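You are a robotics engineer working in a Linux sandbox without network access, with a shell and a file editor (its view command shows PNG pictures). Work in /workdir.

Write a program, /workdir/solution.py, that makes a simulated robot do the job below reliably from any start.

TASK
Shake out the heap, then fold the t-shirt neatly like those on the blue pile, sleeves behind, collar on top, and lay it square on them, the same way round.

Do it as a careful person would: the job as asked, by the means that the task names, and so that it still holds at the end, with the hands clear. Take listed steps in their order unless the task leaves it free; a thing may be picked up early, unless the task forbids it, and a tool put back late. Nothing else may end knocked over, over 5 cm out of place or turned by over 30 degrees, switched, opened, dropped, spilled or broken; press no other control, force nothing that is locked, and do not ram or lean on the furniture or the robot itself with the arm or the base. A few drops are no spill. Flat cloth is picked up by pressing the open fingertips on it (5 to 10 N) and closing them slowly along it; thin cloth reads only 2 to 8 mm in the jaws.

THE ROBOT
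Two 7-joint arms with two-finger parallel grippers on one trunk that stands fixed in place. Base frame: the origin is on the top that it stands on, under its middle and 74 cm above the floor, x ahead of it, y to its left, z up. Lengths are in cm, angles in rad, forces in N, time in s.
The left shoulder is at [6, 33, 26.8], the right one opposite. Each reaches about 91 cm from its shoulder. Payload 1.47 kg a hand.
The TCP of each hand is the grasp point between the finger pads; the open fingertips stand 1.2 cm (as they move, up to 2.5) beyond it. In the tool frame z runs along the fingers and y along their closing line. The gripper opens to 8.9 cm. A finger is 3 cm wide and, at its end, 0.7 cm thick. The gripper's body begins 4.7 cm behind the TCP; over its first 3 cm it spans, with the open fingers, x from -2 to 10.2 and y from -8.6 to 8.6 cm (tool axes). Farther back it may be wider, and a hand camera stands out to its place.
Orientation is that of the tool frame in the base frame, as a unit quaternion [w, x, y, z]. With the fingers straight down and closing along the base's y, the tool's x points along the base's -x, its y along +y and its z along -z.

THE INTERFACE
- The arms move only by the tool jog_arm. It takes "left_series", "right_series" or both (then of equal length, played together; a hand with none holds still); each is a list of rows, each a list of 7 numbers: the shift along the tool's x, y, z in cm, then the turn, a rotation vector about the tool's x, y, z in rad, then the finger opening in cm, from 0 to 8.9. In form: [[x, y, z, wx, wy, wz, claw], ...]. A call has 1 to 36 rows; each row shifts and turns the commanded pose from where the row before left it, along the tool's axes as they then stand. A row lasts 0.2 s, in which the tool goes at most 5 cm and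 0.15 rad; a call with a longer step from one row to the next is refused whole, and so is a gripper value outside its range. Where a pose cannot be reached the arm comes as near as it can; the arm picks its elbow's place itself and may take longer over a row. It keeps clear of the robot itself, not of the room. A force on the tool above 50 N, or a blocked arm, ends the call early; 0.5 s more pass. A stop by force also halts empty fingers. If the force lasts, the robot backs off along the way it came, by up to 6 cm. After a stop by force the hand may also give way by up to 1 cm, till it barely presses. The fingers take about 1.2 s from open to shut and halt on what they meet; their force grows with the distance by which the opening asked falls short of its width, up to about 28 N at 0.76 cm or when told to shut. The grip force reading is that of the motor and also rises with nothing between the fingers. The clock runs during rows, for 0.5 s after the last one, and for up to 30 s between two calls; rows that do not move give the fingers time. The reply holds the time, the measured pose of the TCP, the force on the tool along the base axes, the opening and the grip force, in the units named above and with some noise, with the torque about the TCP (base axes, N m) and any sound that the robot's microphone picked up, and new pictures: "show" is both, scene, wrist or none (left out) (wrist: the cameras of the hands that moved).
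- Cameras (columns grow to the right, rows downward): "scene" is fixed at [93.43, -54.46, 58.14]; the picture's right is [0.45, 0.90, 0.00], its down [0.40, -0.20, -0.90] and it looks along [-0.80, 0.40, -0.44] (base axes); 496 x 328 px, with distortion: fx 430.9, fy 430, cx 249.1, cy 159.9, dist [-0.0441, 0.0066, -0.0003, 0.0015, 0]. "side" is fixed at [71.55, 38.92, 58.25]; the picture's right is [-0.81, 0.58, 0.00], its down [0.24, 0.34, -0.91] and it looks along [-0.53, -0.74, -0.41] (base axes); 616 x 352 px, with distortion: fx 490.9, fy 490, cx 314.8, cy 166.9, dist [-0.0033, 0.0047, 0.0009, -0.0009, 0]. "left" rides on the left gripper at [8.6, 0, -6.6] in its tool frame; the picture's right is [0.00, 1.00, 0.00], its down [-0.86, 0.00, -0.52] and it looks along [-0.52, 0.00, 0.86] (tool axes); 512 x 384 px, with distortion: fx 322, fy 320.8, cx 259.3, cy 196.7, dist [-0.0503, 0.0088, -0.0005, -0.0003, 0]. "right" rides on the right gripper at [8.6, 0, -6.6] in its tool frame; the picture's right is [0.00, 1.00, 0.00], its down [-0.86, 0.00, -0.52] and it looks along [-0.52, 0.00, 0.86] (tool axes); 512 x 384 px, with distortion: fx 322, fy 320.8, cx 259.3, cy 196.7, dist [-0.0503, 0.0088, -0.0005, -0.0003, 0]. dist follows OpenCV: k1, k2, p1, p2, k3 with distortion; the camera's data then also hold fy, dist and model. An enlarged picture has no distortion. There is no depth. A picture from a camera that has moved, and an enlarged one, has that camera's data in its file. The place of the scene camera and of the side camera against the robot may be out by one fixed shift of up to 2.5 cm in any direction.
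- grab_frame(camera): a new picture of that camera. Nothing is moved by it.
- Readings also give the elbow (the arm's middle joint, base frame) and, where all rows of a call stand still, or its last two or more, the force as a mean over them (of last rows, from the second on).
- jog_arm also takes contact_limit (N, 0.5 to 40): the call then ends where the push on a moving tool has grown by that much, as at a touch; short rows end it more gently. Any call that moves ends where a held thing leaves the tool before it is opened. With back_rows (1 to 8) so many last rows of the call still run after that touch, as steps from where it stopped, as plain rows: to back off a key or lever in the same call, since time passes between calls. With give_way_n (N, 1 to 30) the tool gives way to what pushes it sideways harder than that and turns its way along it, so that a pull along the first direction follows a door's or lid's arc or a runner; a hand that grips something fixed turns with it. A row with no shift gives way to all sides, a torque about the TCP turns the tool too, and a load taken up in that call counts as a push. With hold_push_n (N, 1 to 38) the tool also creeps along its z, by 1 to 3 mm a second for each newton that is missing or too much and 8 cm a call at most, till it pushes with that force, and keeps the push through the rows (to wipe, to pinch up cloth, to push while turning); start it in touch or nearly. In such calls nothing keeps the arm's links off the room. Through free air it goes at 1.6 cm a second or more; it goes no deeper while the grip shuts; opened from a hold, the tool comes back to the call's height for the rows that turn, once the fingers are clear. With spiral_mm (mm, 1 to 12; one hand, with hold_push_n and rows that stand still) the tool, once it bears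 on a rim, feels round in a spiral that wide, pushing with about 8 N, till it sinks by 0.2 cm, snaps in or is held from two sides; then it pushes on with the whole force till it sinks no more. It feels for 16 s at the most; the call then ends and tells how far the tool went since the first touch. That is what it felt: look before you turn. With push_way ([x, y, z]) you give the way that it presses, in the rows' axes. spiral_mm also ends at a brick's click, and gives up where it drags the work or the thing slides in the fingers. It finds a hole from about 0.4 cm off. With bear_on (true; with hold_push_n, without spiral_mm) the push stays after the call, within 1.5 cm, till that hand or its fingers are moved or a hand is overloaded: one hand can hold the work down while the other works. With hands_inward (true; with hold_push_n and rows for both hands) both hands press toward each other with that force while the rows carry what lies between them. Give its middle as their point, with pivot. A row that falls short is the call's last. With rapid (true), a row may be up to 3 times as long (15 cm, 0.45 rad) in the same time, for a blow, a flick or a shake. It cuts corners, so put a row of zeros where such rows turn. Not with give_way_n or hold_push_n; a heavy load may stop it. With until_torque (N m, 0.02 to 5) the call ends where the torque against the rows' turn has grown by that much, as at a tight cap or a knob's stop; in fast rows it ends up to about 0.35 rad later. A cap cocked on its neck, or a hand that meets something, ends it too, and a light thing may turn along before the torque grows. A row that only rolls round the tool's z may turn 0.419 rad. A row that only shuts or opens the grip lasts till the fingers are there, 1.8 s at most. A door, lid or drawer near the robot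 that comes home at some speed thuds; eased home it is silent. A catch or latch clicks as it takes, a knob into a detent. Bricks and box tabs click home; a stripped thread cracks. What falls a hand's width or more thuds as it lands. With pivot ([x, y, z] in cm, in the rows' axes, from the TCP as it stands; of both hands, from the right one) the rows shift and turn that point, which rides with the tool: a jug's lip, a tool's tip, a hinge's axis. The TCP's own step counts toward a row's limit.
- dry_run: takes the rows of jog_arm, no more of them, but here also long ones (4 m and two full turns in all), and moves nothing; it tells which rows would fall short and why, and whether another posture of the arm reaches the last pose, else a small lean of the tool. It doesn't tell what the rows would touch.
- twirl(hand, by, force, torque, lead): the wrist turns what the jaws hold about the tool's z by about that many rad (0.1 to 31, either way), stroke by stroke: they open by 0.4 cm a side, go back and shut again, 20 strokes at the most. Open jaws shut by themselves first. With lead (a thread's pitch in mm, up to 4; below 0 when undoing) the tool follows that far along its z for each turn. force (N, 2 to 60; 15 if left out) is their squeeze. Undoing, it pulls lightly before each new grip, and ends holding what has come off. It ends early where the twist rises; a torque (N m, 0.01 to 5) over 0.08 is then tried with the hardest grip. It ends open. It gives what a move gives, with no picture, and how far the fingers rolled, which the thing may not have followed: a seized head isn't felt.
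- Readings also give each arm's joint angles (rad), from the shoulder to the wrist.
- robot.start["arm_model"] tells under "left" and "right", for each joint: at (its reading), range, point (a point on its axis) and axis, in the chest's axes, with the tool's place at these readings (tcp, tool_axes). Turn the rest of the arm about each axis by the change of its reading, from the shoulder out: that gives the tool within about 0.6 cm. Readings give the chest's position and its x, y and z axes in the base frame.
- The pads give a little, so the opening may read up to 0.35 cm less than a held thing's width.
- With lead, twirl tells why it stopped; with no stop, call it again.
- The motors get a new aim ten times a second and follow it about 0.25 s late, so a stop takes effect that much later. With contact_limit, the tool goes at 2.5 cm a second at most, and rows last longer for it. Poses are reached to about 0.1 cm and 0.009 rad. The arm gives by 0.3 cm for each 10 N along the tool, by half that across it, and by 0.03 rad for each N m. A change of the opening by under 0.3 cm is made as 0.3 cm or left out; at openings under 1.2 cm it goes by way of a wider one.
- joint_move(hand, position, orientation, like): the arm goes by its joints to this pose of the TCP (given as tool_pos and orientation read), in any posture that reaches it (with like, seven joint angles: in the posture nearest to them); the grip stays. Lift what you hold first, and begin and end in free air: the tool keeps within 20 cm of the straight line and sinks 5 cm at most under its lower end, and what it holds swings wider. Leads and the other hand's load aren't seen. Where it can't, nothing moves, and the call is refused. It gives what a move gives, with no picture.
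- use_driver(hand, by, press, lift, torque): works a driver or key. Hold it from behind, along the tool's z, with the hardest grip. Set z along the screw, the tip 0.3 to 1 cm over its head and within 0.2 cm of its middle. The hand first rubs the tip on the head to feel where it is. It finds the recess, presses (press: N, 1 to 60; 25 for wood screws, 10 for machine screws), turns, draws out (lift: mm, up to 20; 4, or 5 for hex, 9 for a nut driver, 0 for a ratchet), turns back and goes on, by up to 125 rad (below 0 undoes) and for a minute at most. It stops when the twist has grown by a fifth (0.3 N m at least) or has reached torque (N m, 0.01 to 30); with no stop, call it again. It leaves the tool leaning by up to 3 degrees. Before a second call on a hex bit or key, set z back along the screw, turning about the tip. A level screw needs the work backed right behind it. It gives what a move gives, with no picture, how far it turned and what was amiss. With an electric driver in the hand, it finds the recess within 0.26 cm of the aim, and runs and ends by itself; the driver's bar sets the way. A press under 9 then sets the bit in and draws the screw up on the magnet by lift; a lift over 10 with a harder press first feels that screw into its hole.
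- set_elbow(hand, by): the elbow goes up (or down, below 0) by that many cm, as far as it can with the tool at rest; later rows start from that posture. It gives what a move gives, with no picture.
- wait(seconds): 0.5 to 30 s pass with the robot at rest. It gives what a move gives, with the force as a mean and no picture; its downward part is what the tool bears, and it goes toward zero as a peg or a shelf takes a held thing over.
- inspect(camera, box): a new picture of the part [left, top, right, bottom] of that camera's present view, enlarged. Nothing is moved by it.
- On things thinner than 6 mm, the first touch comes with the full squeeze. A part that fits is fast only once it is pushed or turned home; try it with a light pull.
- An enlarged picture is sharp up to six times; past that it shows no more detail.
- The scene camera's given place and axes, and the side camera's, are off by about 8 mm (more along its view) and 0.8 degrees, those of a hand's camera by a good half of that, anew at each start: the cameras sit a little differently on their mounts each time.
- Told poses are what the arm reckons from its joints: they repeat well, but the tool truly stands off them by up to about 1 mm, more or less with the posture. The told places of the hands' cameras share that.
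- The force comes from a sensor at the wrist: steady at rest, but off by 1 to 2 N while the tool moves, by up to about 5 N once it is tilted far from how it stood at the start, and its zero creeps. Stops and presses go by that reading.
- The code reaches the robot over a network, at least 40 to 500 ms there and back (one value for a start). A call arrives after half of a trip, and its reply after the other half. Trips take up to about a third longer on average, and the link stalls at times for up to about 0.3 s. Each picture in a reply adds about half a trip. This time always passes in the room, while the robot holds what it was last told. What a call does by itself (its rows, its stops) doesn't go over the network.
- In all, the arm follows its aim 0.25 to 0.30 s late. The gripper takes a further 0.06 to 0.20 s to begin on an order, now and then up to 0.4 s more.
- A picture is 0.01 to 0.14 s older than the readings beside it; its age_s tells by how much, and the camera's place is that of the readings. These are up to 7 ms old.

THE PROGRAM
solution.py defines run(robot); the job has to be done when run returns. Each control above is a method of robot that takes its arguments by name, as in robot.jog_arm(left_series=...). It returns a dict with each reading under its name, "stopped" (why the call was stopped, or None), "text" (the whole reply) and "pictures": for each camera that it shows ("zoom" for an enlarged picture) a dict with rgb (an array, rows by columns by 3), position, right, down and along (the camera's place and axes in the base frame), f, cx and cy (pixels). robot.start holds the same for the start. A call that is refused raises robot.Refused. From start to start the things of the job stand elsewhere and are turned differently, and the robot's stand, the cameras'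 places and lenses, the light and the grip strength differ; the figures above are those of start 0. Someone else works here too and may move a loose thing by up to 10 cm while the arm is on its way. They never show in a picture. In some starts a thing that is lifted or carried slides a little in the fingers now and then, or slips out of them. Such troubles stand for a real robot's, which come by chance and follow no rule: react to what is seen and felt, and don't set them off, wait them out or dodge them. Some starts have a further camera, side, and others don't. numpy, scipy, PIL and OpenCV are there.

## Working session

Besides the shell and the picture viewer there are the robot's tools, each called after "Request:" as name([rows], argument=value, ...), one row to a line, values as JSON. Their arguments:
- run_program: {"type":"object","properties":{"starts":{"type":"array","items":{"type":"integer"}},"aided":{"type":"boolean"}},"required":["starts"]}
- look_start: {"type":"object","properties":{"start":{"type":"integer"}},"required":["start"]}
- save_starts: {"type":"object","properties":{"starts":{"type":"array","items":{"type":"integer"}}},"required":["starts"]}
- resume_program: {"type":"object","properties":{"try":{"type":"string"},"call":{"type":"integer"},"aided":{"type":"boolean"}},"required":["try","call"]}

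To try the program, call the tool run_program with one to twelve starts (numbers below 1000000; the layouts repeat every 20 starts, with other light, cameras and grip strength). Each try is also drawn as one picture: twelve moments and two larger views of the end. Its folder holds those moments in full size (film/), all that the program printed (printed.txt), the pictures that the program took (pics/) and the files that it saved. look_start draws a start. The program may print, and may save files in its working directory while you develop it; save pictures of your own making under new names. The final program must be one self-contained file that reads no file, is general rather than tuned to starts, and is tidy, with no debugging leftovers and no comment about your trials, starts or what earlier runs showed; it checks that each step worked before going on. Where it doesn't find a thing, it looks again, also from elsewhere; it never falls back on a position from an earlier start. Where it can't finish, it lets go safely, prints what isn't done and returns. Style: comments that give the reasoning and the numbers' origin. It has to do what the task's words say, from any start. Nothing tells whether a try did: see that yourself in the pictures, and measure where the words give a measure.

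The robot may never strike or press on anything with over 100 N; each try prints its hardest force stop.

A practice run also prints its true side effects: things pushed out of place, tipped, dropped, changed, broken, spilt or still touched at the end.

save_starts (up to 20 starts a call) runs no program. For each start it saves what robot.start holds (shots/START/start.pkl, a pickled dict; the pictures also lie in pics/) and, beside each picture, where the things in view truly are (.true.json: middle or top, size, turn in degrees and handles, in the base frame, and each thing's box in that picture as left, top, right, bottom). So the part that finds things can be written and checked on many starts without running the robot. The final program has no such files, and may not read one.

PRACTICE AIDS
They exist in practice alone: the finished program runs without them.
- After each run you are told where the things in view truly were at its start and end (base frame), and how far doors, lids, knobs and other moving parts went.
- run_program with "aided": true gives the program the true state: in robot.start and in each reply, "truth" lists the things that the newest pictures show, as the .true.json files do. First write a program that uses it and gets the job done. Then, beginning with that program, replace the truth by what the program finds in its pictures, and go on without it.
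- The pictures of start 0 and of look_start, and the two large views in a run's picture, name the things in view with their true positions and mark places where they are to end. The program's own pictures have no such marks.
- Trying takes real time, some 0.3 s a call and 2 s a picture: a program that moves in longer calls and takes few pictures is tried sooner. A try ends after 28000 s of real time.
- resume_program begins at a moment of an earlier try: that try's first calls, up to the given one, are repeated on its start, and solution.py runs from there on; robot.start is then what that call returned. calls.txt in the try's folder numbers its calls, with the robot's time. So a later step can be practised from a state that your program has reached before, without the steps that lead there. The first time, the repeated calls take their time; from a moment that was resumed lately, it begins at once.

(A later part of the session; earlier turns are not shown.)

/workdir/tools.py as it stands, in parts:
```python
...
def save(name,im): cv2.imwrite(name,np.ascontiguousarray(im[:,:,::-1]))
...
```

View /workdir/v/o.jpg

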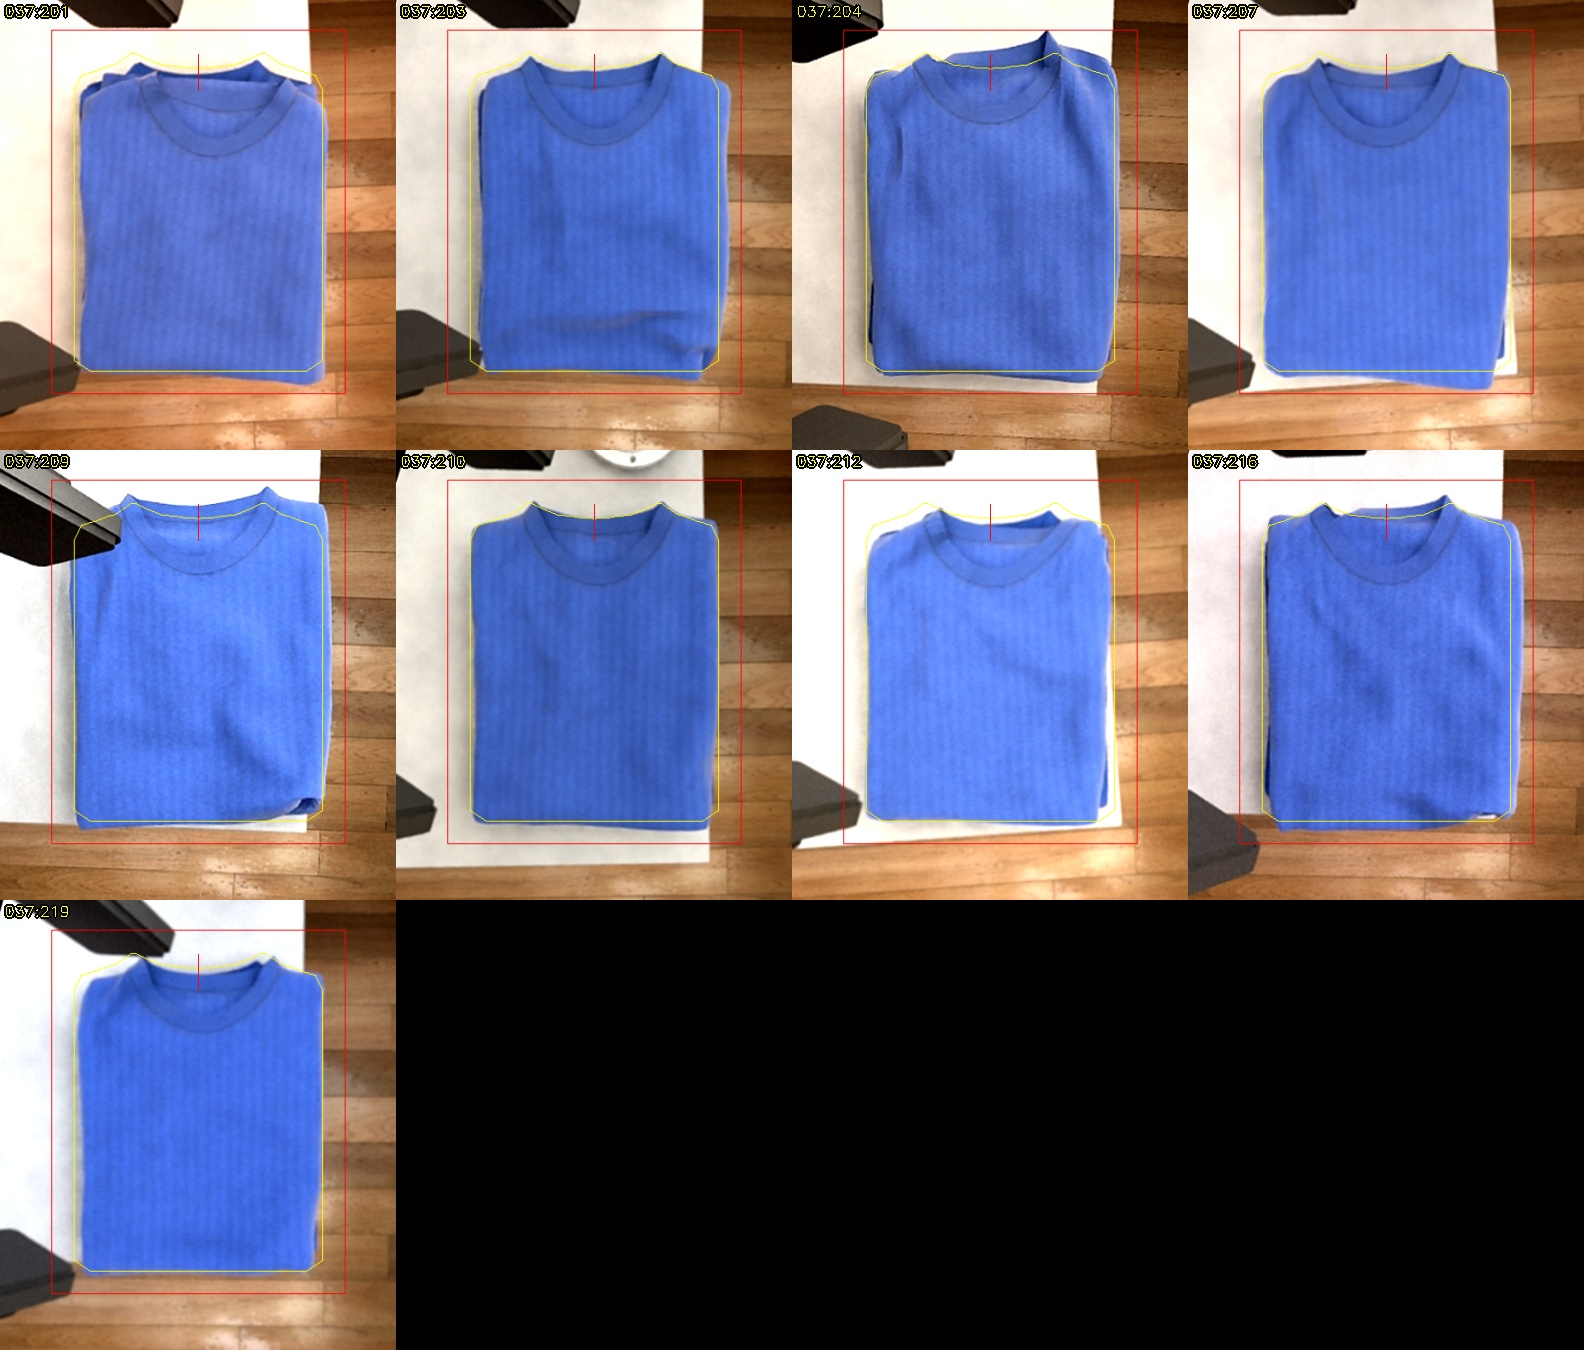

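View /workdir/runs/037_start201/film.png

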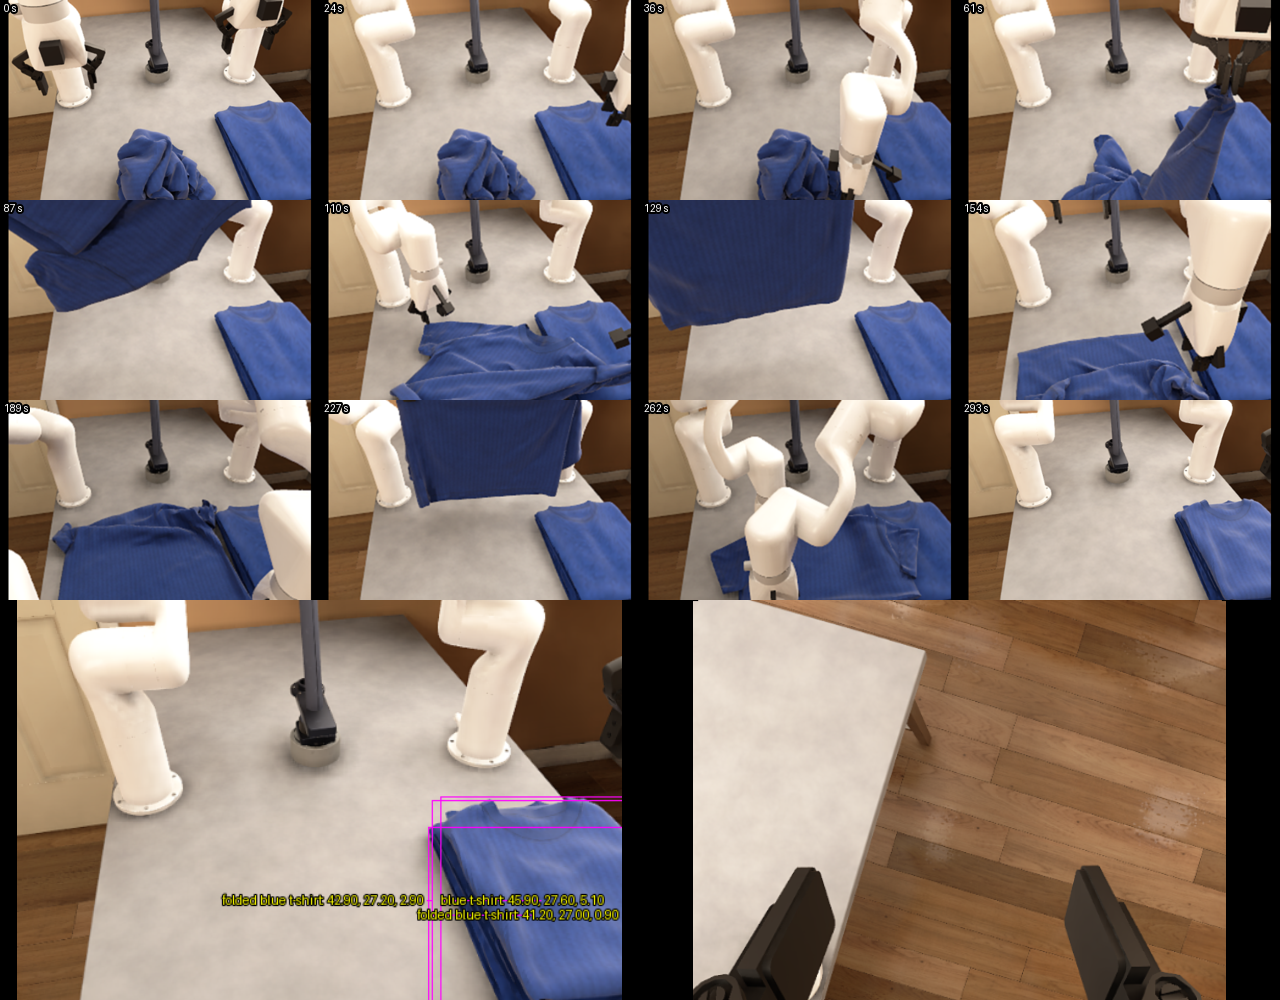

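```bash
cd /workdir; for s in 201 203 204 207 209 210 212 216 219; do echo "== $s"; tail -n 4 runs/037_start$s/printed.txt; done; ls runs/037_start201; ls runs/037_start201/pics | tail -n 12; ls runs/037_start201/film | tail -n 5; cat dev/pk2.py
```

```text
== 201
The hands hold the t-shirt 42.6 apart.
The cross fold lies 31.3 from the hem; the shoulders are 0.54 off their line.
The collar lies 2.0 across and -2.2 along from the pile's; the edges are within 1.4.
Done: the t-shirt lies folded on the pile.
== 203
The hands hold the t-shirt 43.9 apart.
The cross fold lies 31.1 from the hem; the shoulders are 0.46 off their line.
The collar lies 0.5 across and -1.0 along from the pile's; the edges are within 1.2.
Done: the t-shirt lies folded on the pile.
== 204
The hands hold the t-shirt 44.7 apart.
The cross fold lies 29.7 from the hem; the shoulders are 0.91 off their line.
The collar lies -0.2 across and 1.5 along from the pile's; the edges are within 2.1.
Done: the t-shirt lies folded on the pile.
== 207
The hands hold the t-shirt 44.9 apart.
The cross fold lies 30.7 from the hem; the shoulders are 0.37 off their line.
The collar lies -0.5 across and -1.0 along from the pile's; the edges are within 1.3.
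Done: the t-shirt lies folded on the pile.
== 209
The hands hold the t-shirt 44.9 apart.
The cross fold lies 28.1 from the hem; the shoulders are 0.38 off their line.
The collar lies 0.2 across and 1.5 along from the pile's; the edges are within 2.0.
Done: the t-shirt lies folded on the pile.
== 210
The hands hold the t-shirt 42.9 apart.
The cross fold lies 30.3 from the hem; the shoulders are 0.32 off their line.
The collar lies 0.2 across and 0.2 along from the pile's; the edges are within 0.3.
Done: the t-shirt lies folded on the pile.
== 212
The hands hold the t-shirt 46.4 apart.
The cross fold lies 31.2 from the hem; the shoulders are 0.38 off their line.
The collar lies 0.5 across and 0.0 along from the pile's; the edges are within 0.5.
Done: the t-shirt lies folded on the pile.
== 216
The hands hold the t-shirt 46.7 apart.
The cross fold lies 29.2 from the hem; the shoulders are 0.82 off their line.
The collar lies 0.0 across and 0.2 along from the pile's; the edges are within 1.2.
Done: the t-shirt lies folded on the pile.
== 219
The hands hold the t-shirt 45.3 apart.
The cross fold lies 30.5 from the hem; the shoulders are 0.34 off their line.
The collar lies 0.5 across and 0.5 along from the pile's; the edges are within 0.5.
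Done: the t-shirt lies folded on the pile.
calls.txt
film
film.png
pics
printed.txt
solution.py
047_right.json
047_right.png
063_right.json
063_right.png
099_left.json
099_left.png
101_left.json
101_left.png
112_left.json
112_left.png
114_left.json
114_left.png
07_154s.png
08_189s.png
09_227s.png
10_262s.png
11_293s.png
exec(open('/workdir/dev/sn.py').read().split("if __name__")[0])
# pk2.py RUN:S[:PIC] ... : package picture of an unaided try in the pile's frame
ims=[];labs=[]
for arg in sys.argv[1:]:
    run,s,*k=arg.split(':'); d=f'/workdir/runs/{run}_start{s}'
    m=re.search(r'pile lies at \((\S+), (\S+)\), (\S+) high, its collar toward (\S+)',open(d+'/printed.txt').read())
    x,y,top,a=map(float,m.groups()); a=np.radians(a); q=Place(np.array([x,y])+15*heading(a),a)
    F=sorted(glob.glob(d+'/pics/*.png')); f=[f for f in F if f.split('/')[-1].startswith(k[0])][0] if k else F[-2]
    p=load(f); desk=Desk(np.ones(GRID.shape[:2],bool),q,top); view=TopView(p,top+2.0)
    past=(q(0,PILE[:,1].min())-GRID)@q.up
    parts=[b for b in blobs(opened(view.blue,0.5),30) if desk.off_pile[b].min()<3]; o=desk.off_pile*(past<0)*np.any(parts,0); w=GRID.reshape(-1,2)[o.argmax()]
    print(arg,f.split('/')[-1],'neckline',neckline(view,q),'out %.1f at'%o.max(),np.round([(w-q.neck)@q.across,(w-q.neck)@q.up+NECK],1))
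    u,v=np.meshgrid(np.arange(-22,22,0.1),np.arange(72,22,-0.1))
    at=project(p,lift3(q(u[...,None],v[...,None]),top+2.0)).astype(np.float32)
    im=cv2.remap(p['rgb'],at[...,0],at[...,1],cv2.INTER_CUBIC); im=np.clip((im.astype(float)-30)*1.35,0,255).astype(np.uint8)
    P=lambda a:np.round(np.c_[(a[:,0]+22)*10,(72-a[:,1])*10]).astype(np.int32)
    cv2.polylines(im,[P(PILE)],True,(255,255,0),1); cv2.line(im,(220,60),(220,100),(255,0,0),1)
    cv2.polylines(im,[P(np.array([(-16.3,28.3),(16.3,28.3),(16.3,68.7),(-16.3,68.7)]))],True,(255,0,0),1)
    ims.append(im); labs.append(arg)
save('/workdir/v/o.jpg',montage(ims,min(4,len(ims)),(396,450),labs))
```

```bash
cd /workdir; python3 - <<'E'
from PIL import Image
import glob
ims=[]
for s in (201,209,203,204):
    F=sorted(glob.glob(f'runs/037_start{s}/pics/*.png'))
    for f in F[-2:]:
        ims.append(Image.open(f).convert('RGB').resize((768,576),Image.LANCZOS))
W=Image.new('RGB',(768*2,576*2))
for k,i in enumerate([0,2,4,6]):
    W.paste(ims[i],((k%2)*768,(k//2)*576))
W.save('v/o2.jpg',quality=92)
E
cat runs/037_start214/printed.txt
```

```text
The pile lies at (59.0, 1.2), 3.9 high, its collar toward 139.1 degrees.
The hands hold the t-shirt 67.4 apart.
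The hands hold the t-shirt 63.7 apart.
The hands hold the t-shirt 46.1 apart.
The cross fold lies 27.1 from the hem; the shoulders are 0.57 off their line.
At 253 s this went wrong: the cross fold is not where the pile has it.
The hands hold the t-shirt 70.5 apart.
At 355 s this went wrong: no sleeve came to lie apart.
The hands hold the t-shirt 67.1 apart.
The hands hold the t-shirt 59.4 apart.
The hands hold the t-shirt 44.1 apart.
The cross fold lies 29.2 from the hem; the shoulders are 0.57 off their line.
At 583 s this went wrong: the left arm fell short of its aim.
The hands hold the t-shirt 62.6 apart.
At 667 s this went wrong: the pinch missed the lowest corner.
At 697 s this went wrong: the left arm fell short of its aim.
The right arm keeps its posture: it found no way there; nothing moved.
The hands hold the t-shirt 58.4 apart.
At 744 s this went wrong: the first hold does not serve.
The hands hold the t-shirt 68.1 apart.
The hands hold the t-shirt 47.1 apart.
At 847 s this went wrong: the hands do not hold both sleeves.
Not done: the t-shirt is not folded and piled.
```

View /workdir/v/o2.jpg

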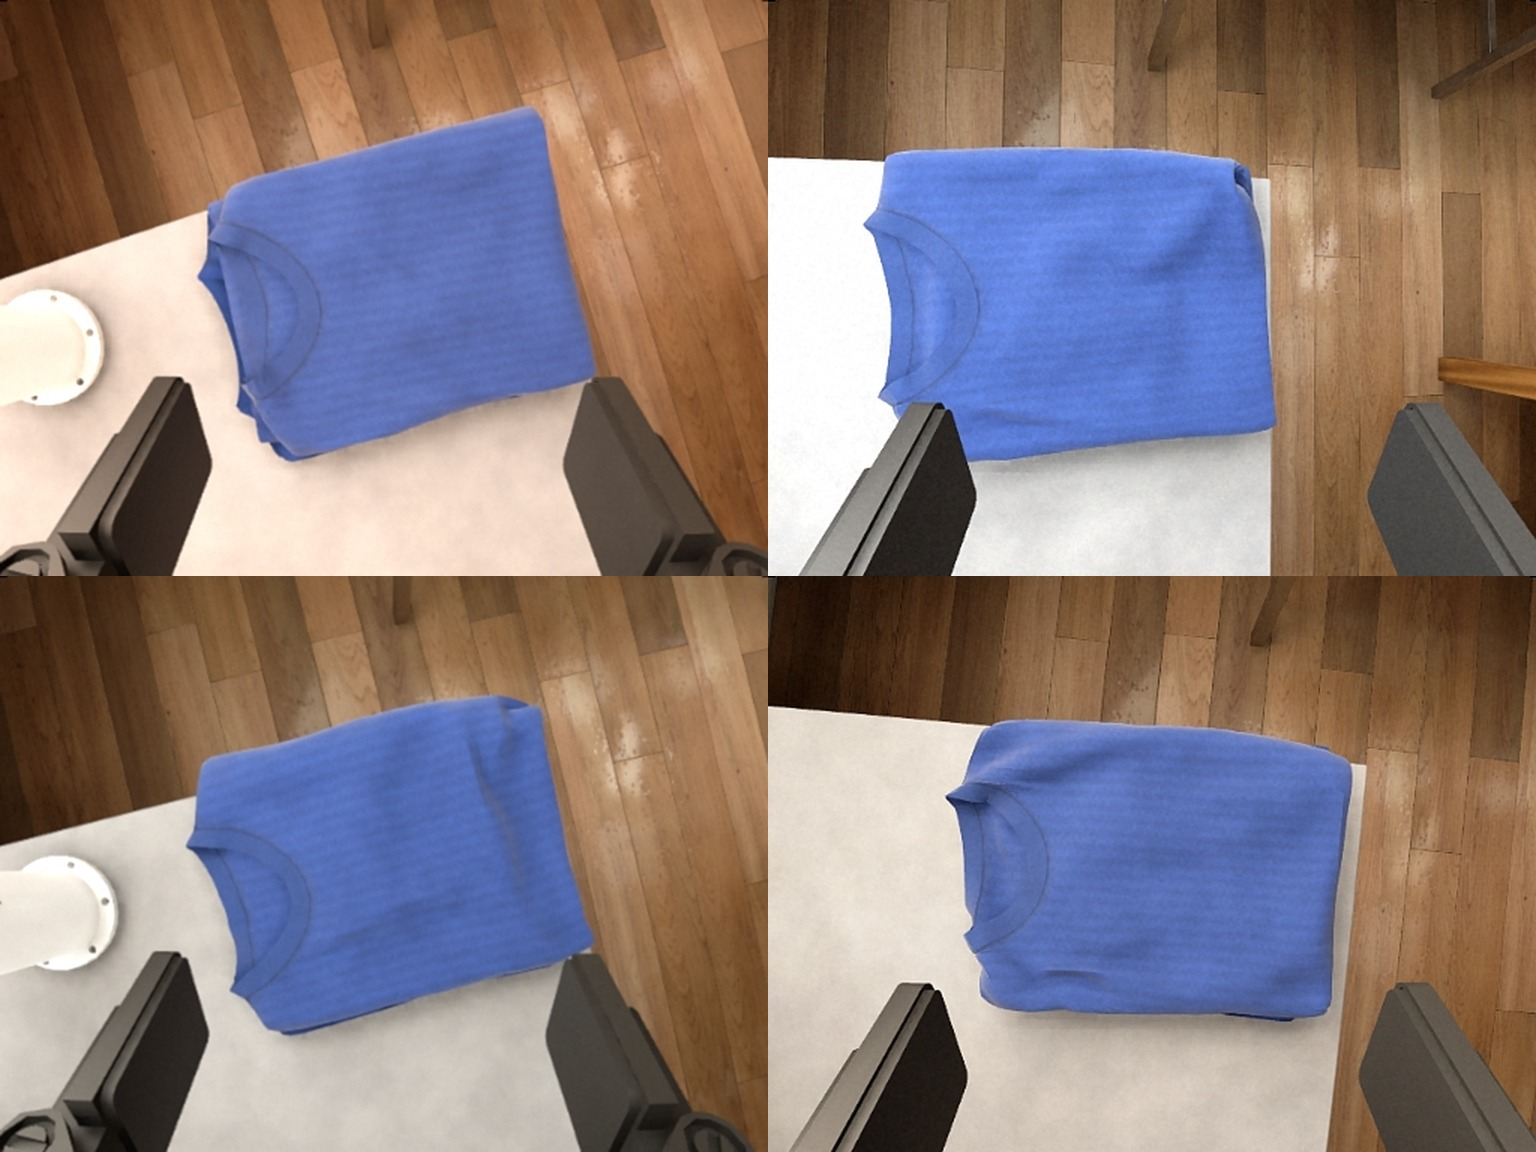

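```bash
cd /workdir; python3 -m py_compile solution.py && echo compiles; wc -l solution.py; grep -nE "open\(|imwrite|imread|pickle|truth|\.save\(|TODO|debug" solution.py; grep -nE "^(import|from) " solution.py; cmp solution.py runs/037_start214/solution.py && echo "same as tested"
```

```text
compiles
1231 solution.py
17:import cv2
18:import numpy as np
19:from scipy import ndimage
20:from scipy.spatial.transform import Rotation, Slerp
same as tested
```

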